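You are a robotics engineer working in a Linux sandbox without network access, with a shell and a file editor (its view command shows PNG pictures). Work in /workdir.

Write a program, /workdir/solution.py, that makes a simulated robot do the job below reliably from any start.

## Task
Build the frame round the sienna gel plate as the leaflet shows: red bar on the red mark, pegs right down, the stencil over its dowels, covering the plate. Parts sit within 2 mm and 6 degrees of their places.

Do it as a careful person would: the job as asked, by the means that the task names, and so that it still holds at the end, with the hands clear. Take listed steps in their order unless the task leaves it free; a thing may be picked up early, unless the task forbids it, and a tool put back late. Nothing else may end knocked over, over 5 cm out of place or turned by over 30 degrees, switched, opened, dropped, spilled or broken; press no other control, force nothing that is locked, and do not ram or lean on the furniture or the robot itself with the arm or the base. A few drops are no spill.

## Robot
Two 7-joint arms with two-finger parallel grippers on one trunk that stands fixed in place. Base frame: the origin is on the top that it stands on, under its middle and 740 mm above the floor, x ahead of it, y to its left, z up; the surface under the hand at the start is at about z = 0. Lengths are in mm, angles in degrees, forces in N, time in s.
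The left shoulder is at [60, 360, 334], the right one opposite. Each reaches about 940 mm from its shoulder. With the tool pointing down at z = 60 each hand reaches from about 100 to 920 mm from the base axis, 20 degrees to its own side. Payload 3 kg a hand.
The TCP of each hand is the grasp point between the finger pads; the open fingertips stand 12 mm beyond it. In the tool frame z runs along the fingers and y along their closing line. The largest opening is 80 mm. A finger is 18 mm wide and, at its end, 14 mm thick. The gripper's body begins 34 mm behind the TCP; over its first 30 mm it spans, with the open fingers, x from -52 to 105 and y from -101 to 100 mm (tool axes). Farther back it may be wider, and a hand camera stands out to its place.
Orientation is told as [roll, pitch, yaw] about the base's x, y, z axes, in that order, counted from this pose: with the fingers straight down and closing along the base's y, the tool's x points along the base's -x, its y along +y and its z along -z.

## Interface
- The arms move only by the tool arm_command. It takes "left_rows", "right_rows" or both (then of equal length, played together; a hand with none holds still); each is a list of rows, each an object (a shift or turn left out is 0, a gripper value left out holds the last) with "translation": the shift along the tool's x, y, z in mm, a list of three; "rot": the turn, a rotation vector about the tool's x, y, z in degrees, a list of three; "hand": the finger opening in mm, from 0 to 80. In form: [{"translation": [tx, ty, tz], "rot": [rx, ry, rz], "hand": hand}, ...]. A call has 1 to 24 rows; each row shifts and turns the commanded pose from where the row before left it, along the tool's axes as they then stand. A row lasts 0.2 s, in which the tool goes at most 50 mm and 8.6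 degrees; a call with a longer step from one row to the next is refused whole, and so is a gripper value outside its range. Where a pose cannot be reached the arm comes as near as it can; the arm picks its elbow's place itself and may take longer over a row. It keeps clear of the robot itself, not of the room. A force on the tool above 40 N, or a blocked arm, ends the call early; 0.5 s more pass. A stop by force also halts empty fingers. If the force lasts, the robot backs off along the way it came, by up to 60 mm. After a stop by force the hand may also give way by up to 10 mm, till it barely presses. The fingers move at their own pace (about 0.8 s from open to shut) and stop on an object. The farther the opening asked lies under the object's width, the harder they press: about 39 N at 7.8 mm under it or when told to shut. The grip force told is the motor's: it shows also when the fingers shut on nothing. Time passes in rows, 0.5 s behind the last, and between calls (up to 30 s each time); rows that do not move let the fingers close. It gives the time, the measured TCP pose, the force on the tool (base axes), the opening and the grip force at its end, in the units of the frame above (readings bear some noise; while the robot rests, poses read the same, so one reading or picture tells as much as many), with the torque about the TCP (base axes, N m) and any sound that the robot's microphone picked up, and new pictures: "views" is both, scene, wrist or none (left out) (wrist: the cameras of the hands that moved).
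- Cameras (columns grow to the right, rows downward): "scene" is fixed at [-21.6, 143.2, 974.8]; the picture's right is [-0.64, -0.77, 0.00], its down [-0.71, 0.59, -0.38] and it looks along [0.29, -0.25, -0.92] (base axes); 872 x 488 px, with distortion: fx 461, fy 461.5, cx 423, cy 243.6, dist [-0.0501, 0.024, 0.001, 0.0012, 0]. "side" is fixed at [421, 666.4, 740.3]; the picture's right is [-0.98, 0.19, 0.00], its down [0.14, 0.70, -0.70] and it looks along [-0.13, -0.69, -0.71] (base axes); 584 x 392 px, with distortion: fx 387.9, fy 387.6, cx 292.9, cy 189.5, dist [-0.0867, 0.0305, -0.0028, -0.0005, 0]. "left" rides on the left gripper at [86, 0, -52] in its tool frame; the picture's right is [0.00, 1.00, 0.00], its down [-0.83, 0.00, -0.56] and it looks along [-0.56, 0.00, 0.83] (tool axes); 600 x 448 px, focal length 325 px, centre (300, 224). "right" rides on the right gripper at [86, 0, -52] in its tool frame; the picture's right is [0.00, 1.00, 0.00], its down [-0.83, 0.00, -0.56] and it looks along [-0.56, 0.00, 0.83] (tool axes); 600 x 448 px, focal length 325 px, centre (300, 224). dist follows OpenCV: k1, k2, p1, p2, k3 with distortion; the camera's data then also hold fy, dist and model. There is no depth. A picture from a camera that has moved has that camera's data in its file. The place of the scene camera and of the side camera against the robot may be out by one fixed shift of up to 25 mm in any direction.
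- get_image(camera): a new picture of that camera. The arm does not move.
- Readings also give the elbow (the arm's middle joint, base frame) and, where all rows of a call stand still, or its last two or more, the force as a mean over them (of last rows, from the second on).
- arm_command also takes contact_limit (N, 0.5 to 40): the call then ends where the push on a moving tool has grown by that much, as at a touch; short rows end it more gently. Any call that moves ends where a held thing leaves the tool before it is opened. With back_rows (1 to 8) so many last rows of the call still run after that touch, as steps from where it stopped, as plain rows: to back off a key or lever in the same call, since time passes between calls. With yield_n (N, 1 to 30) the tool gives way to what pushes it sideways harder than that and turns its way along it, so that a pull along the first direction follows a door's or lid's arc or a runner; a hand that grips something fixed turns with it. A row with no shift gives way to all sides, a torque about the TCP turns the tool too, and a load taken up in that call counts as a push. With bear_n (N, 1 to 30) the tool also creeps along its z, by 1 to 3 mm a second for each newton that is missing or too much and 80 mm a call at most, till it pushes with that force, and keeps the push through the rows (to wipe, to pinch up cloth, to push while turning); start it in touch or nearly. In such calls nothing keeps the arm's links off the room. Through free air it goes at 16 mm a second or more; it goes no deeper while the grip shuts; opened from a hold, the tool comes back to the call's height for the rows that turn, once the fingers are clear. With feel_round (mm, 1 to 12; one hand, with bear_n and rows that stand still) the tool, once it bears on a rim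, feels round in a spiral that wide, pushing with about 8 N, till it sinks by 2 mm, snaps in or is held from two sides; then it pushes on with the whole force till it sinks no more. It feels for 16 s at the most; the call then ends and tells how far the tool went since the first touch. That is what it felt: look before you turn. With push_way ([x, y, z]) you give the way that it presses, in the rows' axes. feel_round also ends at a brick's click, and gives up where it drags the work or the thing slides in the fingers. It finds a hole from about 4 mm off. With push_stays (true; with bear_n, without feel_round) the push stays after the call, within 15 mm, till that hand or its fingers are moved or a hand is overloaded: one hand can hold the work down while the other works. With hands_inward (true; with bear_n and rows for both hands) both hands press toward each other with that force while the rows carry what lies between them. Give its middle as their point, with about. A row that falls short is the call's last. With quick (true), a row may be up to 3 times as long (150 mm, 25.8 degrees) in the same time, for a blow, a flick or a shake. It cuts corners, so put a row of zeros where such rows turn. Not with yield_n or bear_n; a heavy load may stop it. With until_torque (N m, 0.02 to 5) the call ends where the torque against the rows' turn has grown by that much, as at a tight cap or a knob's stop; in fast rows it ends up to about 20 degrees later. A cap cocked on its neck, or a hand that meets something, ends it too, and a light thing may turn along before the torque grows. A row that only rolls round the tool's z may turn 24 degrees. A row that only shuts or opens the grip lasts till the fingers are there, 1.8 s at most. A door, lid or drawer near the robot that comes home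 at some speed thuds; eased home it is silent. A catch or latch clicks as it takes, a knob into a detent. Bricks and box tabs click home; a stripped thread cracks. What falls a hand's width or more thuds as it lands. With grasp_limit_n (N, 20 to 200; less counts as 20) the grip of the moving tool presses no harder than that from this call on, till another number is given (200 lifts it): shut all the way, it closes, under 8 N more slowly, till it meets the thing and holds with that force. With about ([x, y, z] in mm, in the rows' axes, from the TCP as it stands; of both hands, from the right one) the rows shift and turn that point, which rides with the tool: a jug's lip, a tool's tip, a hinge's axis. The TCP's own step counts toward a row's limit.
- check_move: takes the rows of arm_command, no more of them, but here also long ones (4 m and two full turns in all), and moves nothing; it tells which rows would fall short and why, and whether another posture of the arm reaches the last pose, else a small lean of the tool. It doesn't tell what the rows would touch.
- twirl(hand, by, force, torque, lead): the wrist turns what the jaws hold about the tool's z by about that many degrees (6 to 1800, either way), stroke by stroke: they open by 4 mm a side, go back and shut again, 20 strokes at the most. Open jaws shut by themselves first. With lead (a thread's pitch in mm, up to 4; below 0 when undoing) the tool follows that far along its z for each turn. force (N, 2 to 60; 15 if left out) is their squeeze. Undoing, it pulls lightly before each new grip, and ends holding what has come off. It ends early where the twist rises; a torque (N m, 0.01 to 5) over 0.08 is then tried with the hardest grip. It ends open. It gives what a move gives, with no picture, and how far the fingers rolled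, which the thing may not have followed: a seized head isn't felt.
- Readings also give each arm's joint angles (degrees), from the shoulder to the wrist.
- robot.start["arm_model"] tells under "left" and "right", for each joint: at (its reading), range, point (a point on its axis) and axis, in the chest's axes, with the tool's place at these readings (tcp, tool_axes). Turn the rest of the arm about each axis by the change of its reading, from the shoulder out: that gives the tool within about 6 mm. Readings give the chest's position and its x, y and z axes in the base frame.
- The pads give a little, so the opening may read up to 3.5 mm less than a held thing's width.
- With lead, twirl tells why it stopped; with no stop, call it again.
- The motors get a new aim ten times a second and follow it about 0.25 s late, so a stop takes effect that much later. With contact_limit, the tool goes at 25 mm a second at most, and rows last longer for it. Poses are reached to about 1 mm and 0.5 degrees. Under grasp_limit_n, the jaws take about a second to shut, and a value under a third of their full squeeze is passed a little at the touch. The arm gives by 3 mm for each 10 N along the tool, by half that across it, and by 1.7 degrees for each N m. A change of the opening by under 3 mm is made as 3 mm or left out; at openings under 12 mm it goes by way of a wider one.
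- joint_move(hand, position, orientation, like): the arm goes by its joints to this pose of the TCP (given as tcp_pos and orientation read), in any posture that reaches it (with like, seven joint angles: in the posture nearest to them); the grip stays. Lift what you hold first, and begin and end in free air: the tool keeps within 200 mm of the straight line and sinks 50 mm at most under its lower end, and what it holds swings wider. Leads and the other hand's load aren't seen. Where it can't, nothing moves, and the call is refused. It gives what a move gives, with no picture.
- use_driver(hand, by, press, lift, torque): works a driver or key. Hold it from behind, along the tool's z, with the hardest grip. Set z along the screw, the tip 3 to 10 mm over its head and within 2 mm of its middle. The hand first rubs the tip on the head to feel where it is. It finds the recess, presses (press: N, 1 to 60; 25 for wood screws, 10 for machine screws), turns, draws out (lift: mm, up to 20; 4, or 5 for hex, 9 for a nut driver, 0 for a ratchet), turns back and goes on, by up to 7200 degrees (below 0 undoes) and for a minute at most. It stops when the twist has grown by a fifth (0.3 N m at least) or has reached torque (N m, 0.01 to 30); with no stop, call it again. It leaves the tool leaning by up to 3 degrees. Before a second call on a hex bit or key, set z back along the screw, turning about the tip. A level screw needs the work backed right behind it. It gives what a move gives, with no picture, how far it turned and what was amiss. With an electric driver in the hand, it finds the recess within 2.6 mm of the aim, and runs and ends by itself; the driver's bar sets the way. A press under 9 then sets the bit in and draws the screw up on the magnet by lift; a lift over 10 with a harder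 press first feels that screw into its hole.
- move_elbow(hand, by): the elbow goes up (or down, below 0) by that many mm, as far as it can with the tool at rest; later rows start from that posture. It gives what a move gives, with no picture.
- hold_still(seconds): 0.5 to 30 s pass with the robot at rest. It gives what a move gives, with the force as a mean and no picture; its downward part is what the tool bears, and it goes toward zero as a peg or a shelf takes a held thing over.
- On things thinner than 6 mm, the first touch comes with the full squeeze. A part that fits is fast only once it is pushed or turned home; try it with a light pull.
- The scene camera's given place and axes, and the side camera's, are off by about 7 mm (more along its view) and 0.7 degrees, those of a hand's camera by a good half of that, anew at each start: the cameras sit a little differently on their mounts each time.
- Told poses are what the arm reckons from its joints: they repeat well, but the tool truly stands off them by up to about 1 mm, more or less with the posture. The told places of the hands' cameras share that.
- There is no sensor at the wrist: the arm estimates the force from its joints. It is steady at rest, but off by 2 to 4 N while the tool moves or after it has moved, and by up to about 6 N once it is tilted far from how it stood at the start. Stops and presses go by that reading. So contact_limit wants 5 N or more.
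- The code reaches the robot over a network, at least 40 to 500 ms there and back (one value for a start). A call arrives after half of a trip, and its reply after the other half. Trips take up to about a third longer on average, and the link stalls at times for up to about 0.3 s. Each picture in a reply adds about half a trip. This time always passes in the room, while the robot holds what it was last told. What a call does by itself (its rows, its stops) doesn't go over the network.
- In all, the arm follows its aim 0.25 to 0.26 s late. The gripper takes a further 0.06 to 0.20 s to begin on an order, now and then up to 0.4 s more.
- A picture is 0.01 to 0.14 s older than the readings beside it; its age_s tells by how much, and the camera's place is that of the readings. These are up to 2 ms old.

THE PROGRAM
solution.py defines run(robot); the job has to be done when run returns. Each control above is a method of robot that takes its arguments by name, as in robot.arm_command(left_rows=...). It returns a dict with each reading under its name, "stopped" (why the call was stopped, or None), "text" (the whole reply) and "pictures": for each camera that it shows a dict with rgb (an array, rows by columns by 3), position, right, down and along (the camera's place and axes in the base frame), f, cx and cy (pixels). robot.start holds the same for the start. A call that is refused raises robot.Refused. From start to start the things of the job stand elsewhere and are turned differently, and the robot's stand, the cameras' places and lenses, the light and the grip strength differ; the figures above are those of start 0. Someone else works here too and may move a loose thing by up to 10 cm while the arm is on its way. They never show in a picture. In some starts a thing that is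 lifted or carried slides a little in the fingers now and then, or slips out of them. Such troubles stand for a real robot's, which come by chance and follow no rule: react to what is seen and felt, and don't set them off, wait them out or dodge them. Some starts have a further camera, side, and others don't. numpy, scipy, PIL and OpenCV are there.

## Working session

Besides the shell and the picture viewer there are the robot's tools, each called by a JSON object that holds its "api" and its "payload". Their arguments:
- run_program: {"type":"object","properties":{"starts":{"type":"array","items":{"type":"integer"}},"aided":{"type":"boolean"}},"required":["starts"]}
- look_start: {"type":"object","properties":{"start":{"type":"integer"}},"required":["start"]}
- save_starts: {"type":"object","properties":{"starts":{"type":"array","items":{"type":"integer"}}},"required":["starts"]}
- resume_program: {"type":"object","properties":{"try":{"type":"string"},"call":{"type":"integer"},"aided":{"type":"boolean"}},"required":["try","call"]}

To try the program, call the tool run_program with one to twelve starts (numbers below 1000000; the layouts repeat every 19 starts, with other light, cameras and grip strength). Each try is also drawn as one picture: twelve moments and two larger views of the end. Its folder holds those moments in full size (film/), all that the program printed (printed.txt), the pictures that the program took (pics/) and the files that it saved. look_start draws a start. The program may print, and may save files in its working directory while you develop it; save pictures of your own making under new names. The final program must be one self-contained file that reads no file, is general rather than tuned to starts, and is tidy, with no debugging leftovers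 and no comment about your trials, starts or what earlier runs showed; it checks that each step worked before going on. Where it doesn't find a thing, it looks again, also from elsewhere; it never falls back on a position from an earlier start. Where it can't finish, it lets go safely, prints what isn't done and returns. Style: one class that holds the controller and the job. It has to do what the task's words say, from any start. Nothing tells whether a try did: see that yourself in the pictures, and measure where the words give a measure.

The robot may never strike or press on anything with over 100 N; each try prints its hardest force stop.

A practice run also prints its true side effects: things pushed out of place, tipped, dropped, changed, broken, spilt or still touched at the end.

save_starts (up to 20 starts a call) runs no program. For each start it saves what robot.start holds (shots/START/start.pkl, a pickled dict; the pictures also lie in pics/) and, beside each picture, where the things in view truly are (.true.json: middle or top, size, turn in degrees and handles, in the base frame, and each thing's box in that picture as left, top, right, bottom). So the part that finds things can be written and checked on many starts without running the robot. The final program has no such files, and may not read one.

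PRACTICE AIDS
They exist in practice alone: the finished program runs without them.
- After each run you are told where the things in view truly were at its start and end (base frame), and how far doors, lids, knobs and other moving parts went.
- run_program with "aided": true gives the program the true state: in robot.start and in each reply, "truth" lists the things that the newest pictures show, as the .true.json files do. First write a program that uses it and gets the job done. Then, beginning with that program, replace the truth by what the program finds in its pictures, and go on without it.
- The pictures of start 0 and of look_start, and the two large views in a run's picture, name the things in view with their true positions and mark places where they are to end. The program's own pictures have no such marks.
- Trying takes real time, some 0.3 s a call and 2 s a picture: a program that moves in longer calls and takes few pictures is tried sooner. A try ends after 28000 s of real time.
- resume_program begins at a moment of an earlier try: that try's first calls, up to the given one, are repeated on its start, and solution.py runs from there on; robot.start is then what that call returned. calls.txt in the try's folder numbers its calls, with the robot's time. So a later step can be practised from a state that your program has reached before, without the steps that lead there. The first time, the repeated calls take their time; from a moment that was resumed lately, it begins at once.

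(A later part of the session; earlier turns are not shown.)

{"api": "run_program", "payload": {"starts": [132,133,134,135,136,137,138,139,140,141,142,143], "aided": false}}

```text
start 132: the program ran to its end; ended at 766 s after 421 calls; force stops 0; side effects: none; picture: runs/055_start132/film.png
truly, at the start (base frame, mm): dark side bar middle [385.0, 183.0, 22.0], turned -88.0 degrees; dark side bar middle [385.0, -167.0, 22.0], turned -92.0 degrees; pale front bar middle [385.0, -227.0, 20.0], turned 1.0 degrees; red back bar middle [431.0, -327.0, 20.0], turned 7.0 degrees; yellow peg middle [245.0, -167.0, 30.0], turned -90.0 degrees; yellow peg middle [245.0, -217.0, 30.0], turned -90.0 degrees; yellow peg middle [245.0, -267.0, 30.0], turned -90.0 degrees; yellow peg middle [245.0, -317.0, 30.0], turned -90.0 degrees; register dowel middle [254.0, 163.0, 30.0], turned 104.0 degrees; register dowel middle [186.0, 268.0, 6.0], turned -89.0 degrees; framed pebble stencil middle [393.0, 297.0, 19.0], turned -89.0 degrees; frame leaflet middle [620.0, 8.0, 133.0], turned -90.0 degrees; frame project board middle [355.0, 8.0, 16.0], turned -90.0 degrees
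truly, at the end (base frame, mm): dark side bar middle [320.0, 98.0, 31.0], turned -90.0 degrees; dark side bar middle [320.0, -83.0, 31.0], turned -90.0 degrees; pale front bar middle [256.0, 7.0, 32.0], turned 90.0 degrees; red back bar middle [384.0, 8.0, 32.0], turned 90.0 degrees; yellow peg middle [384.0, 98.0, 34.0], turned -91.0 degrees; yellow peg middle [256.0, -83.0, 34.0], turned -90.0 degrees; yellow peg middle [256.0, 98.0, 34.0], turned -76.0 degrees; yellow peg middle [384.0, -82.0, 34.0], turned -90.0 degrees; register dowel middle [384.0, -33.0, 42.0], turned 104.0 degrees; register dowel middle [385.0, 47.0, 42.0], turned 168.0 degrees; framed pebble stencil middle [338.0, 7.0, 47.0], turned -90.0 degrees; teal t-shirt middle [329.0, -496.0, 32.0], its own corners (two of the hem, then the upper outer ends) [[241.0, -504.0, 2.0], [314.0, -491.0, 1.0], [374.0, -594.0, 1.0], [270.0, -420.0, 1.0]], the middle of its top edge [416.0, -519.0, 2.0], 21% lying open; spotted cloth middle [332.0, 521.0, 15.0], its own corners [[468.0, 591.0, 1.0], [253.0, 601.0, 1.0], [205.0, 443.0, 1.0], [448.0, 453.0, 2.0]], 38% lying open
The frame is built.

start 133: the program ran to its end; ended at 770 s after 393 calls; force stops 0; side effects: none; picture: runs/055_start133/film.png
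truly, at the start (base frame, mm): dark side bar middle [385.0, 183.0, 22.0], turned -88.0 degrees; dark side bar middle [385.0, -167.0, 22.0], turned -92.0 degrees; pale front bar middle [385.0, -227.0, 20.0], turned 1.0 degrees; red back bar middle [385.0, -287.0, 20.0], turned -1.0 degrees; yellow peg middle [245.0, -167.0, 30.0], turned -90.0 degrees; yellow peg middle [245.0, -217.0, 30.0], turned -90.0 degrees; yellow peg middle [245.0, -267.0, 30.0], turned -90.0 degrees; yellow peg middle [245.0, -317.0, 30.0], turned -90.0 degrees; register dowel middle [232.0, 155.0, 30.0], turned 81.0 degrees; register dowel middle [245.0, 258.0, 30.0], turned -90.0 degrees; framed pebble stencil middle [351.0, 309.0, 19.0], turned -145.0 degrees; frame leaflet middle [620.0, 8.0, 133.0], turned -90.0 degrees; gel plate base middle [320.0, 8.0, 26.0], turned -90.0 degrees; frame project board middle [355.0, 8.0, 16.0], turned -90.0 degrees; spotted cloth middle [332.0, 521.0, 15.0], its own corners [[468.0, 591.0, 1.0], [253.0, 601.0, 1.0], [205.0, 443.0, 1.0], [448.0, 453.0, 2.0]], 38% lying open
truly, at the end (base frame, mm): dark side bar middle [320.0, 98.0, 31.0], turned -90.0 degrees; dark side bar middle [320.0, -82.0, 31.0], turned -90.0 degrees; pale front bar middle [256.0, 8.0, 32.0], turned 90.0 degrees; red back bar middle [383.0, 8.0, 32.0], turned 90.0 degrees; yellow peg middle [384.0, 98.0, 34.0], turned -90.0 degrees; yellow peg middle [256.0, -82.0, 34.0], turned -90.0 degrees; yellow peg middle [256.0, 98.0, 34.0], turned -91.0 degrees; yellow peg middle [384.0, -82.0, 34.0], turned -90.0 degrees; register dowel middle [383.0, -32.0, 43.0], turned 81.0 degrees; register dowel middle [383.0, 48.0, 43.0], turned -88.0 degrees; framed pebble stencil middle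 [336.0, 8.0, 47.0], turned -90.0 degrees; teal t-shirt middle [329.0, -496.0, 32.0], its own corners (two of the hem, then the upper outer ends) [[241.0, -504.0, 2.0], [314.0, -491.0, 1.0], [374.0, -594.0, 1.0], [270.0, -420.0, 1.0]], the middle of its top edge [416.0, -519.0, 2.0], 21% lying open; spotted cloth middle [332.0, 521.0, 15.0], its own corners [[468.0, 591.0, 1.0], [253.0, 601.0, 1.0], [205.0, 443.0, 1.0], [448.0, 453.0, 2.0]], 38% lying open
The frame is built.

start 134: the program ran to its end; ended at 733 s after 411 calls; force stops 0; side effects: none; picture: runs/055_start134/film.png
truly, at the start (base frame, mm): dark side bar middle [385.0, 83.0, 22.0], turned -88.0 degrees; dark side bar middle [385.0, -267.0, 22.0], turned -92.0 degrees; pale front bar middle [385.0, -327.0, 20.0], turned 1.0 degrees; red back bar middle [385.0, -387.0, 20.0], turned -1.0 degrees; yellow peg middle [245.0, -267.0, 30.0], turned -90.0 degrees; yellow peg middle [245.0, -317.0, 30.0], turned -90.0 degrees; yellow peg middle [245.0, -367.0, 30.0], turned -90.0 degrees; yellow peg middle [245.0, -417.0, 30.0], turned -90.0 degrees; register dowel middle [168.0, 52.0, 18.0], turned 79.0 degrees; register dowel middle [150.0, 188.0, 18.0], turned 4.0 degrees; framed pebble stencil middle [344.0, 221.0, 19.0], turned -35.0 degrees; frame leaflet middle [620.0, -92.0, 133.0], turned -90.0 degrees; teal t-shirt middle [329.0, -596.0, 32.0], its own corners (two of the hem, then the upper outer ends) [[242.0, -603.0, 2.0], [314.0, -591.0, 1.0], [374.0, -694.0, 1.0], [270.0, -520.0, 1.0]], the middle of its top edge [416.0, -619.0, 2.0], 21% lying open; gel plate base middle [320.0, -92.0, 26.0], turned -90.0 degrees; frame project board middle [355.0, -92.0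, 16.0], turned -90.0 degrees
truly, at the end (base frame, mm): dark side bar middle [320.0, -3.0, 31.0], turned -90.0 degrees; dark side bar middle [320.0, -183.0, 31.0], turned -90.0 degrees; pale front bar middle [256.0, -92.0, 32.0], turned 90.0 degrees; red back bar middle [383.0, -93.0, 32.0], turned 90.0 degrees; yellow peg middle [383.0, -3.0, 34.0], turned -90.0 degrees; yellow peg middle [255.0, -183.0, 34.0], turned -90.0 degrees; yellow peg middle [255.0, -3.0, 34.0], turned -105.0 degrees; yellow peg middle [384.0, -183.0, 34.0], turned -90.0 degrees; register dowel middle [383.0, -133.0, 42.0], turned 81.0 degrees; register dowel middle [383.0, -53.0, 42.0], turned 1.0 degrees; framed pebble stencil middle [336.0, -93.0, 47.0], turned -90.0 degrees; teal t-shirt middle [329.0, -596.0, 32.0], its own corners (two of the hem, then the upper outer ends) [[242.0, -603.0, 2.0], [314.0, -591.0, 1.0], [374.0, -694.0, 1.0], [270.0, -520.0, 1.0]], the middle of its top edge [416.0, -619.0, 2.0], 21% lying open; spotted cloth middle [332.0, 421.0, 15.0], its own corners [[468.0, 491.0, 1.0], [253.0, 501.0, 1.0], [205.0, 343.0, 1.0], [448.0, 353.0, 2.0]], 38% lying open
Fitting a red bar: the red bar is not where it was seen
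The frame is built.

start 135: the program ran to its end; ended at 690 s after 381 calls; force stops 0; side effects: none; picture: runs/055_start135/film.png
truly, at the start (base frame, mm): dark side bar middle [385.0, 183.0, 22.0], turned -88.0 degrees; dark side bar middle [358.0, -173.0, 22.0], turned 85.0 degrees; pale front bar middle [385.0, -227.0, 20.0], turned 1.0 degrees; red back bar middle [383.0, -320.0, 20.0], turned -22.0 degrees; yellow peg middle [245.0, -167.0, 30.0], turned -90.0 degrees; yellow peg middle [245.0, -217.0, 30.0], turned -90.0 degrees; yellow peg middle [245.0, -267.0, 30.0], turned -90.0 degrees; yellow peg middle [245.0, -317.0, 30.0], turned -90.0 degrees; register dowel middle [245.0, 198.0, 30.0], turned -90.0 degrees; register dowel middle [288.0, 304.0, 30.0], turned 9.0 degrees; framed pebble stencil middle [410.0, 287.0, 19.0], turned 77.0 degrees; frame leaflet middle [619.0, -3.0, 133.0], turned -91.0 degrees; frame project board middle [355.0, 8.0, 16.0], turned -90.0 degrees; gel plate base middle [320.0, 8.0, 26.0], turned -90.0 degrees; teal t-shirt middle [329.0, -496.0, 32.0], its own corners (two of the hem, then the upper outer ends) [[241.0, -504.0, 2.0], [314.0, -491.0, 1.0], [374.0, -594.0, 1.0], [270.0, -420.0, 1.0]], the middle of its top edge [416.0, -519.0, 2.0], 21% lying open; spotted cloth middle [332.0, 521.0, 15.0], its own corners [[468.0, 591.0, 1.0], [253.0, 601.0, 1.0], [205.0, 443.0, 1.0], [448.0, 453.0, 2.0]], 38% lying open
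truly, at the end (base frame, mm): dark side bar middle [320.0, 97.0, 31.0], turned -90.0 degrees; dark side bar middle [319.0, -83.0, 31.0], turned 90.0 degrees; pale front bar middle [256.0, 7.0, 32.0], turned 90.0 degrees; red back bar middle [383.0, 7.0, 32.0], turned -90.0 degrees; yellow peg middle [383.0, 97.0, 34.0], turned -91.0 degrees; yellow peg middle [255.0, -83.0, 34.0], turned -90.0 degrees; yellow peg middle [256.0, 97.0, 34.0], turned -75.0 degrees; yellow peg middle [384.0, -83.0, 34.0], turned -90.0 degrees; register dowel middle [384.0, -33.0, 42.0], turned -90.0 degrees; register dowel middle [384.0, 46.0, 43.0], turned 7.0 degrees; framed pebble stencil middle [336.0, 7.0, 47.0], turned -90.0 degrees; teal t-shirt middle [329.0, -496.0, 32.0], its own corners (two of the hem, then the upper outer ends) [[241.0, -504.0, 2.0], [314.0, -491.0, 1.0], [374.0, -594.0, 1.0], [270.0, -420.0, 1.0]], the middle of its top edge [416.0, -519.0, 2.0], 21% lying open; spotted cloth middle [332.0, 521.0, 15.0], its own corners [[468.0, 591.0, 1.0], [253.0, 601.0, 1.0], [205.0, 443.0, 1.0], [448.0, 453.0, 2.0]], 38% lying open
The frame is built.

start 136: the program ran to its end; ended at 649 s after 371 calls; force stops 0; side effects: none; picture: runs/055_start136/film.png
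truly, at the start (base frame, mm): dark side bar middle [385.0, 183.0, 22.0], turned -88.0 degrees; dark side bar middle [385.0, -167.0, 22.0], turned -92.0 degrees; pale front bar middle [385.0, -227.0, 20.0], turned 1.0 degrees; red back bar middle [385.0, -287.0, 20.0], turned -1.0 degrees; yellow peg middle [245.0, -167.0, 30.0], turned -90.0 degrees; yellow peg middle [245.0, -217.0, 30.0], turned -90.0 degrees; yellow peg middle [245.0, -267.0, 30.0], turned -90.0 degrees; yellow peg middle [245.0, -317.0, 30.0], turned -90.0 degrees; register dowel middle [206.0, 153.0, 30.0], turned 176.0 degrees; register dowel middle [219.0, 264.0, 30.0], turned -11.0 degrees; framed pebble stencil middle [422.0, 298.0, 19.0], turned -49.0 degrees; frame leaflet middle [620.0, 8.0, 133.0], turned -90.0 degrees; frame project board middle [355.0, 8.0, 16.0], turned -90.0 degrees; gel plate base middle [320.0, 8.0, 26.0], turned -90.0 degrees; teal t-shirt middle [329.0, -496.0, 32.0], its own corners (two of the hem, then the upper outer ends) [[242.0, -503.0, 2.0], [314.0, -491.0, 1.0], [374.0, -594.0, 1.0], [270.0, -420.0, 1.0]], the middle of its top edge [416.0, -519.0, 2.0], 21% lying open
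truly, at the end (base frame, mm): dark side bar middle [319.0, 99.0, 31.0], turned -90.0 degrees; dark side bar middle [320.0, -81.0, 31.0], turned -90.0 degrees; pale front bar middle [256.0, 9.0, 32.0], turned 90.0 degrees; red back bar middle [383.0, 9.0, 32.0], turned 90.0 degrees; yellow peg middle [384.0, 99.0, 34.0], turned -91.0 degrees; yellow peg middle [255.0, -81.0, 34.0], turned -90.0 degrees; yellow peg middle [255.0, 99.0, 34.0], turned -75.0 degrees; yellow peg middle [384.0, -81.0, 34.0], turned -90.0 degrees; register dowel middle [383.0, -31.0, 42.0], turned 179.0 degrees; register dowel middle [383.0, 49.0, 42.0], turned -9.0 degrees; framed pebble stencil middle [336.0, 9.0, 47.0], turned -90.0 degrees; teal t-shirt middle [329.0, -496.0, 32.0], its own corners (two of the hem, then the upper outer ends) [[242.0, -503.0, 2.0], [314.0, -491.0, 1.0], [374.0, -594.0, 1.0], [270.0, -420.0, 1.0]], the middle of its top edge [416.0, -519.0, 2.0], 21% lying open; spotted cloth middle [332.0, 521.0, 15.0], its own corners [[468.0, 591.0, 1.0], [253.0, 601.0, 1.0], [205.0, 443.0, 1.0], [448.0, 453.0, 2.0]], 38% lying open
The frame is built.

start 137: the program ran to its end; ended at 796 s after 451 calls; force stops 0; side effects: none; picture: runs/055_start137/film.png
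truly, at the start (base frame, mm): dark side bar middle [385.0, 183.0, 22.0], turned -88.0 degrees; dark side bar middle [385.0, -167.0, 22.0], turned -92.0 degrees; pale front bar middle [385.0, -227.0, 20.0], turned 1.0 degrees; red back bar middle [421.0, -318.0, 20.0], turned 149.0 degrees; yellow peg middle [245.0, -167.0, 30.0], turned -90.0 degrees; yellow peg middle [245.0, -217.0, 30.0], turned -90.0 degrees; yellow peg middle [245.0, -267.0, 30.0], turned -90.0 degrees; yellow peg middle [245.0, -317.0, 30.0], turned -90.0 degrees; register dowel middle [170.0, 147.0, 18.0], turned -137.0 degrees; register dowel middle [258.0, 301.0, 30.0], turned -134.0 degrees; framed pebble stencil middle [430.0, 303.0, 19.0], turned 15.0 degrees; frame leaflet middle [620.0, 8.0, 133.0], turned -90.0 degrees; frame project board middle [355.0, 8.0, 16.0], turned -90.0 degrees; gel plate base middle [320.0, 8.0, 26.0], turned -90.0 degrees; teal t-shirt middle [329.0, -496.0, 32.0], its own corners (two of the hem, then the upper outer ends) [[242.0, -503.0, 2.0], [314.0, -491.0, 1.0], [374.0, -594.0, 1.0], [270.0, -420.0, 1.0]], the middle of its top edge [416.0, -519.0, 2.0], 21% lying open
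truly, at the end (base frame, mm): dark side bar middle [319.0, 98.0, 31.0], turned -90.0 degrees; dark side bar middle [319.0, -82.0, 31.0], turned -90.0 degrees; pale front bar middle [255.0, 8.0, 32.0], turned 90.0 degrees; red back bar middle [383.0, 8.0, 32.0], turned 90.0 degrees; yellow peg middle [383.0, 98.0, 34.0], turned -90.0 degrees; yellow peg middle [255.0, -82.0, 34.0], turned -90.0 degrees; yellow peg middle [255.0, 98.0, 34.0], turned -91.0 degrees; yellow peg middle [383.0, -82.0, 34.0], turned -90.0 degrees; register dowel middle [384.0, 48.0, 42.0], turned 6.0 degrees; register dowel middle [383.0, -32.0, 42.0], turned -132.0 degrees; framed pebble stencil middle [336.0, 9.0, 47.0], turned -91.0 degrees; teal t-shirt middle [329.0, -496.0, 32.0], its own corners (two of the hem, then the upper outer ends) [[242.0, -503.0, 2.0], [314.0, -491.0, 1.0], [374.0, -594.0, 1.0], [270.0, -420.0, 1.0]], the middle of its top edge [416.0, -519.0, 2.0], 21% lying open; spotted cloth middle [332.0, 521.0, 15.0], its own corners [[468.0, 591.0, 1.0], [253.0, 601.0, 1.0], [205.0, 443.0, 1.0], [448.0, 453.0, 2.0]], 38% lying open
Fitting a dowel: stopped in row 15 (right hand): the held thing left the tool; the commanded pose is now the measured one
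The frame is built.

start 138: the program ran to its end; ended at 845 s after 419 calls; force stops 0; side effects: none; picture: runs/055_start138/film.png
truly, at the start (base frame, mm): dark side bar middle [385.0, 183.0, 22.0], turned -88.0 degrees; dark side bar middle [385.0, -167.0, 22.0], turned -92.0 degrees; pale front bar middle [385.0, -227.0, 20.0], turned 1.0 degrees; red back bar middle [385.0, -287.0, 20.0], turned -1.0 degrees; yellow peg middle [245.0, -167.0, 30.0], turned -90.0 degrees; yellow peg middle [245.0, -217.0, 30.0], turned -90.0 degrees; yellow peg middle [245.0, -267.0, 30.0], turned -90.0 degrees; yellow peg middle [245.0, -317.0, 30.0], turned -90.0 degrees; register dowel middle [271.0, 203.0, 30.0], turned -175.0 degrees; register dowel middle [282.0, 299.0, 30.0], turned 34.0 degrees; framed pebble stencil middle [393.0, 297.0, 19.0], turned -89.0 degrees; frame leaflet middle [620.0, 8.0, 133.0], turned -90.0 degrees; frame project board middle [355.0, 8.0, 16.0], turned -90.0 degrees; gel plate base middle [320.0, 8.0, 26.0], turned -90.0 degrees; teal t-shirt middle [329.0, -496.0, 32.0], its own corners (two of the hem, then the upper outer ends) [[242.0, -503.0, 2.0], [314.0, -491.0, 1.0], [374.0, -594.0, 1.0], [270.0, -420.0, 1.0]], the middle of its top edge [416.0, -519.0, 2.0], 21% lying open
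truly, at the end (base frame, mm): dark side bar middle [320.0, 97.0, 31.0], turned -90.0 degrees; dark side bar middle [320.0, -83.0, 31.0], turned -90.0 degrees; pale front bar middle [256.0, 7.0, 32.0], turned 90.0 degrees; red back bar middle [384.0, 8.0, 32.0], turned 90.0 degrees; yellow peg middle [384.0, 97.0, 34.0], turned -94.0 degrees; yellow peg middle [256.0, -83.0, 34.0], turned -89.0 degrees; yellow peg middle [256.0, 97.0, 34.0], turned -75.0 degrees; yellow peg middle [384.0, -83.0, 34.0], turned -91.0 degrees; register dowel middle [384.0, -32.0, 42.0], turned -176.0 degrees; register dowel middle [384.0, 48.0, 42.0], turned 30.0 degrees; framed pebble stencil middle [337.0, 7.0, 47.0], turned -90.0 degrees; teal t-shirt middle [329.0, -496.0, 32.0], its own corners (two of the hem, then the upper outer ends) [[242.0, -503.0, 2.0], [314.0, -491.0, 1.0], [374.0, -594.0, 1.0], [270.0, -420.0, 1.0]], the middle of its top edge [416.0, -519.0, 2.0], 21% lying open; spotted cloth middle [332.0, 521.0, 15.0], its own corners [[468.0, 591.0, 1.0], [253.0, 601.0, 1.0], [205.0, 443.0, 1.0], [448.0, 453.0, 2.0]], 38% lying open
Fitting a side bar: stopped in row 4 (right hand): the force on the tool changed by as much as was asked; the commanded pose now lies on the row's line, as far along as the tool got
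Fitting a side bar: the side bar is not where it was seen
The frame is built.

start 139: the program ran to its end; ended at 644 s after 369 calls; force stops 1, the hardest at 40 N; side effects: none; picture: runs/055_start139/film.png
truly, at the start (base frame, mm): dark side bar middle [383.0, 203.0, 22.0], turned 91.0 degrees; dark side bar middle [385.0, -167.0, 22.0], turned -92.0 degrees; pale front bar middle [385.0, -227.0, 20.0], turned 1.0 degrees; red back bar middle [385.0, -287.0, 20.0], turned -1.0 degrees; yellow peg middle [245.0, -167.0, 30.0], turned -90.0 degrees; yellow peg middle [245.0, -217.0, 30.0], turned -90.0 degrees; yellow peg middle [245.0, -267.0, 30.0], turned -90.0 degrees; yellow peg middle [245.0, -317.0, 30.0], turned -90.0 degrees; register dowel middle [263.0, 212.0, 30.0], turned 85.0 degrees; register dowel middle [245.0, 258.0, 30.0], turned -90.0 degrees; framed pebble stencil middle [397.0, 323.0, 19.0], turned 148.0 degrees; frame leaflet middle [620.0, 8.0, 133.0], turned -90.0 degrees
truly, at the end (base frame, mm): dark side bar middle [319.0, 97.0, 31.0], turned 90.0 degrees; dark side bar middle [319.0, -83.0, 31.0], turned -90.0 degrees; pale front bar middle [255.0, 8.0, 32.0], turned 90.0 degrees; red back bar middle [383.0, 7.0, 32.0], turned 90.0 degrees; yellow peg middle [383.0, 97.0, 34.0], turned -90.0 degrees; yellow peg middle [256.0, -82.0, 34.0], turned -90.0 degrees; yellow peg middle [255.0, 98.0, 34.0], turned -90.0 degrees; yellow peg middle [383.0, -83.0, 34.0], turned -90.0 degrees; register dowel middle [383.0, -33.0, 42.0], turned 89.0 degrees; register dowel middle [383.0, 47.0, 42.0], turned -89.0 degrees; framed pebble stencil middle [336.0, 7.0, 47.0], turned -90.0 degrees; teal t-shirt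 middle [329.0, -496.0, 32.0], its own corners (two of the hem, then the upper outer ends) [[241.0, -504.0, 2.0], [314.0, -491.0, 1.0], [374.0, -594.0, 1.0], [270.0, -420.0, 1.0]], the middle of its top edge [416.0, -519.0, 2.0], 21% lying open; spotted cloth middle [332.0, 521.0, 15.0], its own corners [[468.0, 591.0, 1.0], [253.0, 601.0, 1.0], [205.0, 443.0, 1.0], [448.0, 453.0, 2.0]], 38% lying open
The frame is built.

start 140: the program ran to its end; ended at 1072 s after 545 calls; force stops 0; side effects: none; picture: runs/055_start140/film.png
truly, at the start (base frame, mm): dark side bar middle [370.0, 174.0, 22.0], turned -94.0 degrees; dark side bar middle [385.0, -167.0, 22.0], turned -92.0 degrees; pale front bar middle [385.0, -227.0, 20.0], turned 1.0 degrees; red back bar middle [385.0, -287.0, 20.0], turned -1.0 degrees; yellow peg middle [245.0, -167.0, 30.0], turned -90.0 degrees; yellow peg middle [245.0, -217.0, 30.0], turned -90.0 degrees; yellow peg middle [245.0, -267.0, 30.0], turned -90.0 degrees; yellow peg middle [245.0, -317.0, 30.0], turned -90.0 degrees; register dowel middle [187.0, 173.0, 6.0], turned -92.0 degrees; register dowel middle [187.0, 294.0, 18.0], turned -29.0 degrees; framed pebble stencil middle [393.0, 297.0, 19.0], turned -89.0 degrees; frame leaflet middle [620.0, 8.0, 133.0], turned -90.0 degrees; frame project board middle [355.0, 8.0, 16.0], turned -90.0 degrees; teal t-shirt middle [329.0, -496.0, 32.0], its own corners (two of the hem, then the upper outer ends) [[241.0, -504.0, 2.0], [314.0, -491.0, 1.0], [374.0, -594.0, 1.0], [270.0, -420.0, 1.0]], the middle of its top edge [416.0, -519.0, 2.0], 21% lying open; gel plate base middle [320.0, 8.0, 26.0], turned -90.0 degrees
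truly, at the end (base frame, mm): dark side bar middle [320.0, 97.0, 31.0], turned -90.0 degrees; dark side bar middle [320.0, -83.0, 31.0], turned -90.0 degrees; pale front bar middle [256.0, 7.0, 32.0], turned 90.0 degrees; red back bar middle [385.0, 7.0, 32.0], turned 90.0 degrees; yellow peg middle [384.0, 97.0, 34.0], turned -90.0 degrees; yellow peg middle [256.0, -83.0, 34.0], turned -90.0 degrees; yellow peg middle [256.0, 97.0, 34.0], turned -76.0 degrees; yellow peg middle [384.0, -83.0, 34.0], turned -91.0 degrees; register dowel middle [385.0, 47.0, 42.0], turned -34.0 degrees; register dowel middle [384.0, -33.0, 43.0], turned -28.0 degrees; framed pebble stencil middle [338.0, 6.0, 47.0], turned -90.0 degrees; teal t-shirt middle [329.0, -496.0, 32.0], its own corners (two of the hem, then the upper outer ends) [[241.0, -504.0, 2.0], [314.0, -491.0, 1.0], [374.0, -594.0, 1.0], [270.0, -420.0, 1.0]], the middle of its top edge [416.0, -519.0, 2.0], 21% lying open; spotted cloth middle [332.0, 521.0, 15.0], its own corners [[468.0, 591.0, 1.0], [253.0, 601.0, 1.0], [205.0, 443.0, 1.0], [448.0, 453.0, 2.0]], 38% lying open
Fitting a side bar: stopped in row 4 (right hand): the held thing left the tool; the commanded pose is now the measured one
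Fitting a dowel: the dowel is not seen in the fingers
Fitting a dowel: stopped in row 4 (right hand): the held thing left the tool; the commanded pose is now the measured one
Fitting a dowel: the dowel is not where it was seen
The frame is built.

start 141: the program ran to its end; ended at 701 s after 384 calls; force stops 0; side effects: none; picture: runs/055_start141/film.png
truly, at the start (base frame, mm): dark side bar middle [381.0, 170.0, 22.0], turned -85.0 degrees; dark side bar middle [385.0, -167.0, 22.0], turned -92.0 degrees; pale front bar middle [385.0, -227.0, 20.0], turned 1.0 degrees; red back bar middle [401.0, -292.0, 20.0], turned 15.0 degrees; yellow peg middle [245.0, -167.0, 30.0], turned -90.0 degrees; yellow peg middle [245.0, -217.0, 30.0], turned -90.0 degrees; yellow peg middle [245.0, -267.0, 30.0], turned -90.0 degrees; yellow peg middle [245.0, -317.0, 30.0], turned -90.0 degrees; register dowel middle [158.0, 142.0, 18.0], turned -83.0 degrees; register dowel middle [188.0, 283.0, 18.0], turned 80.0 degrees; framed pebble stencil middle [356.0, 312.0, 19.0], turned -148.0 degrees; frame leaflet middle [620.0, 8.0, 133.0], turned -90.0 degrees; gel plate base middle [320.0, 8.0, 26.0], turned -90.0 degrees; frame project board middle [355.0, 8.0, 16.0], turned -90.0 degrees; teal t-shirt middle [329.0, -496.0, 32.0], its own corners (two of the hem, then the upper outer ends) [[241.0, -504.0, 2.0], [314.0, -491.0, 1.0], [374.0, -594.0, 1.0], [270.0, -420.0, 1.0]], the middle of its top edge [416.0, -519.0, 2.0], 21% lying open; spotted cloth middle [332.0, 521.0, 15.0], its own corners [[468.0, 591.0, 1.0], [253.0, 601.0, 1.0], [205.0, 443.0, 1.0], [448.0, 453.0, 2.0]], 38% lying open
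truly, at the end (base frame, mm): dark side bar middle [320.0, 98.0, 31.0], turned -90.0 degrees; dark side bar middle [320.0, -82.0, 31.0], turned -90.0 degrees; pale front bar middle [256.0, 8.0, 32.0], turned 90.0 degrees; red back bar middle [383.0, 9.0, 32.0], turned 90.0 degrees; yellow peg middle [383.0, 98.0, 34.0], turned -90.0 degrees; yellow peg middle [255.0, -82.0, 34.0], turned -90.0 degrees; yellow peg middle [256.0, 98.0, 34.0], turned -75.0 degrees; yellow peg middle [383.0, -82.0, 34.0], turned -90.0 degrees; register dowel middle [384.0, -31.0, 42.0], turned -84.0 degrees; register dowel middle [384.0, 49.0, 42.0], turned 78.0 degrees; framed pebble stencil middle [336.0, 9.0, 47.0], turned -90.0 degrees; teal t-shirt middle [329.0, -496.0, 32.0], its own corners (two of the hem, then the upper outer ends) [[241.0, -504.0, 2.0], [314.0, -491.0, 1.0], [374.0, -594.0, 1.0], [270.0, -420.0, 1.0]], the middle of its top edge [416.0, -519.0, 2.0], 21% lying open; spotted cloth middle [332.0, 521.0, 15.0], its own corners [[468.0, 591.0, 1.0], [253.0, 601.0, 1.0], [205.0, 443.0, 1.0], [448.0, 453.0, 2.0]], 38% lying open
The frame is built.

start 142: the program ran to its end; ended at 685 s after 376 calls; force stops 0; side effects: none; picture: runs/055_start142/film.png
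truly, at the start (base frame, mm): dark side bar middle [385.0, 183.0, 22.0], turned -88.0 degrees; dark side bar middle [385.0, -167.0, 22.0], turned -92.0 degrees; pale front bar middle [385.0, -227.0, 20.0], turned 1.0 degrees; red back bar middle [385.0, -287.0, 20.0], turned -1.0 degrees; yellow peg middle [245.0, -167.0, 30.0], turned -90.0 degrees; yellow peg middle [245.0, -217.0, 30.0], turned -90.0 degrees; yellow peg middle [245.0, -267.0, 30.0], turned -90.0 degrees; yellow peg middle [245.0, -317.0, 30.0], turned -90.0 degrees; register dowel middle [195.0, 173.0, 18.0], turned -33.0 degrees; register dowel middle [289.0, 298.0, 30.0], turned 103.0 degrees; framed pebble stencil middle [413.0, 316.0, 19.0], turned -159.0 degrees; frame leaflet middle [620.0, 8.0, 133.0], turned -90.0 degrees
truly, at the end (base frame, mm): dark side bar middle [319.0, 97.0, 31.0], turned -90.0 degrees; dark side bar middle [319.0, -82.0, 31.0], turned -90.0 degrees; pale front bar middle [256.0, 7.0, 32.0], turned 90.0 degrees; red back bar middle [383.0, 8.0, 32.0], turned 90.0 degrees; yellow peg middle [383.0, 97.0, 34.0], turned -90.0 degrees; yellow peg middle [256.0, -83.0, 34.0], turned -90.0 degrees; yellow peg middle [256.0, 97.0, 34.0], turned -76.0 degrees; yellow peg middle [383.0, -82.0, 34.0], turned -90.0 degrees; register dowel middle [383.0, -32.0, 42.0], turned -33.0 degrees; register dowel middle [383.0, 47.0, 42.0], turned 101.0 degrees; framed pebble stencil middle [336.0, 8.0, 47.0], turned -90.0 degrees; teal t-shirt middle [329.0, -496.0, 32.0], its own corners (two of the hem, then the upper outer ends) [[241.0, -504.0, 2.0], [314.0, -491.0, 1.0], [374.0, -594.0, 1.0], [270.0, -420.0, 1.0]], the middle of its top edge [416.0, -519.0, 2.0], 21%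 lying open; spotted cloth middle [332.0, 521.0, 15.0], its own corners [[468.0, 591.0, 1.0], [253.0, 601.0, 1.0], [205.0, 443.0, 1.0], [448.0, 453.0, 2.0]], 38% lying open
The frame is built.

start 143: the program ran to its end; ended at 753 s after 375 calls; force stops 0; side effects: none; picture: runs/055_start143/film.png
truly, at the start (base frame, mm): dark side bar middle [367.0, 210.0, 22.0], turned 93.0 degrees; dark side bar middle [385.0, -167.0, 22.0], turned -92.0 degrees; pale front bar middle [385.0, -227.0, 20.0], turned 1.0 degrees; red back bar middle [419.0, -301.0, 20.0], turned -171.0 degrees; yellow peg middle [245.0, -167.0, 30.0], turned -90.0 degrees; yellow peg middle [245.0, -217.0, 30.0], turned -90.0 degrees; yellow peg middle [245.0, -267.0, 30.0], turned -90.0 degrees; yellow peg middle [245.0, -317.0, 30.0], turned -90.0 degrees; register dowel middle [171.0, 174.0, 18.0], turned 99.0 degrees; register dowel middle [167.0, 273.0, 18.0], turned 1.0 degrees; framed pebble stencil middle [408.0, 346.0, 27.0], turned -11.0 degrees; frame leaflet middle [620.0, 8.0, 133.0], turned -90.0 degrees; frame project board middle [355.0, 8.0, 16.0], turned -90.0 degrees; gel plate base middle [320.0, 8.0, 26.0], turned -90.0 degrees
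truly, at the end (base frame, mm): dark side bar middle [319.0, 98.0, 31.0], turned 90.0 degrees; dark side bar middle [319.0, -82.0, 31.0], turned -90.0 degrees; pale front bar middle [255.0, 7.0, 32.0], turned 90.0 degrees; red back bar middle [383.0, 8.0, 32.0], turned -90.0 degrees; yellow peg middle [383.0, 97.0, 34.0], turned -91.0 degrees; yellow peg middle [255.0, -83.0, 34.0], turned -91.0 degrees; yellow peg middle [255.0, 97.0, 34.0], turned -76.0 degrees; yellow peg middle [383.0, -83.0, 34.0], turned -91.0 degrees; register dowel middle [383.0, -32.0, 42.0], turned 97.0 degrees; register dowel middle [383.0, 47.0, 42.0], turned 1.0 degrees; framed pebble stencil middle [336.0, 8.0, 47.0], turned -90.0 degrees; teal t-shirt middle [329.0, -496.0, 32.0], its own corners (two of the hem, then the upper outer ends) [[241.0, -504.0, 2.0], [314.0, -491.0, 1.0], [374.0, -594.0, 1.0], [270.0, -420.0, 1.0]], the middle of its top edge [416.0, -519.0, 2.0], 21% lying open; spotted cloth middle [332.0, 521.0, 15.0], its own corners [[468.0, 591.0, 1.0], [253.0, 601.0, 1.0], [205.0, 443.0, 1.0], [448.0, 453.0, 2.0]], 38% lying open
The frame is built.
```

View /workdir/runs/055_start140/film.png

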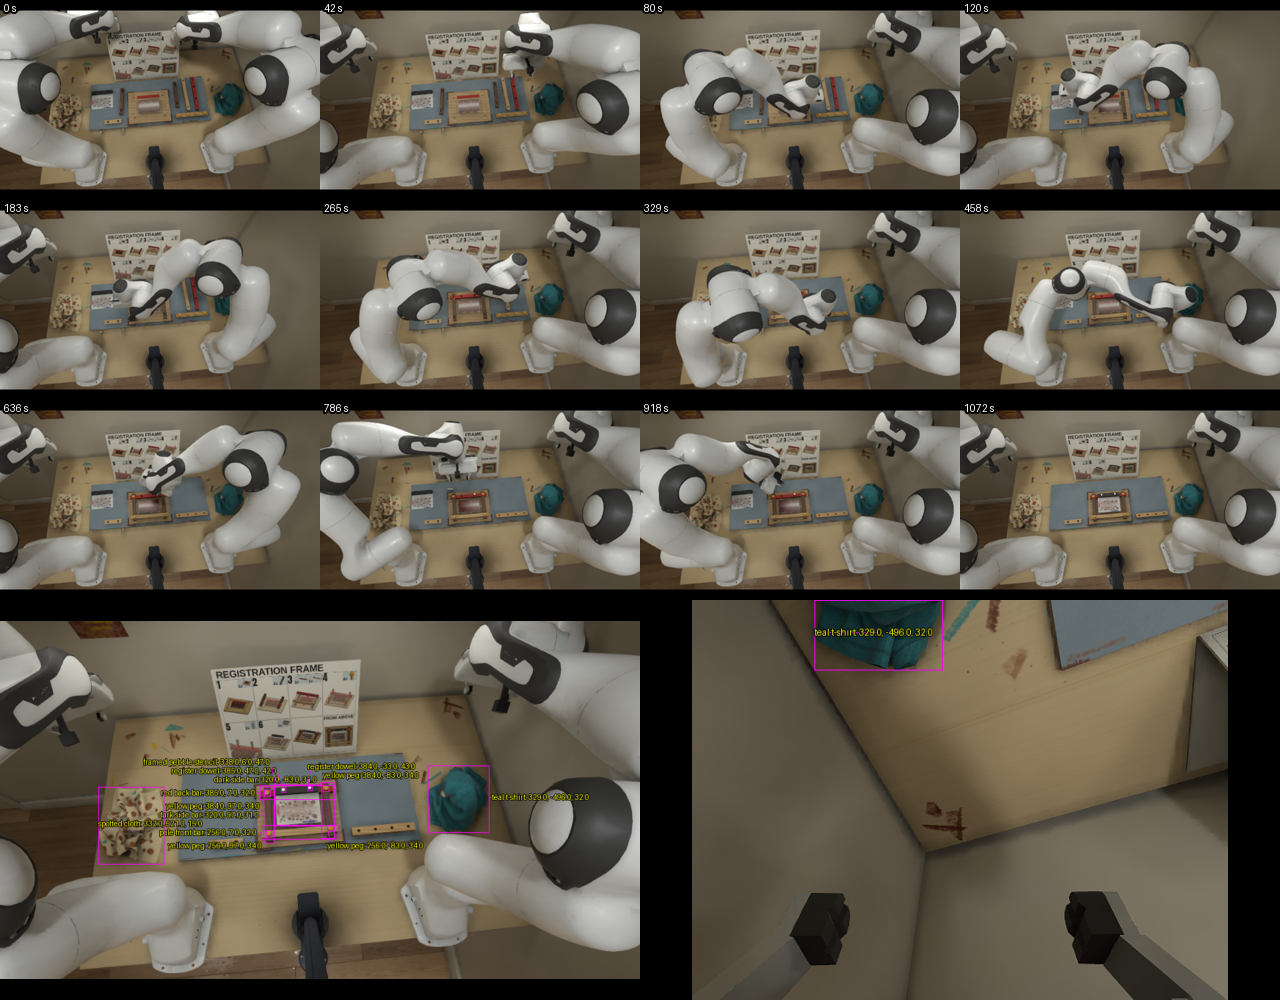

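```bash
cd /workdir; ls runs/055_start139; head -c 600 runs/055_start139/calls.txt; echo; grep -n -i "stop\|force" runs/055_start139/calls.txt | cut -c1-220 | head; echo; grep -n -i "stop" runs/055_start138/calls.txt | cut -c1-220 | head
```

```text
calls.txt
film
film.png
pics
printed.txt
solution.py
1 1.0 s arm_command
2 3.1 s joint_move
3 6.2 s arm_command
4 7.6 s arm_command
5 10.8 s arm_command
6 12.1 s arm_command
7 13.7 s arm_command
8 15.8 s joint_move
9 19.1 s arm_command
10 21.2 s arm_command
11 22.8 s arm_command
12 25.1 s joint_move
13 25.1 s check_move
14 27.2 s arm_command
15 28.6 s arm_command
16 36.7 s arm_command
17 38.0 s joint_move
18 38.1 s check_move
19 40.0 s arm_command
20 42.1 s arm_command
21 49.2 s check_move
22 55.0 s arm_command
23 55.7 s arm_command
24 57.1 s arm_command
25 58.8 s arm_command
26 60.8 s arm_command
27 62.7 s arm_command
28 64.3 s arm_command
29 6
```

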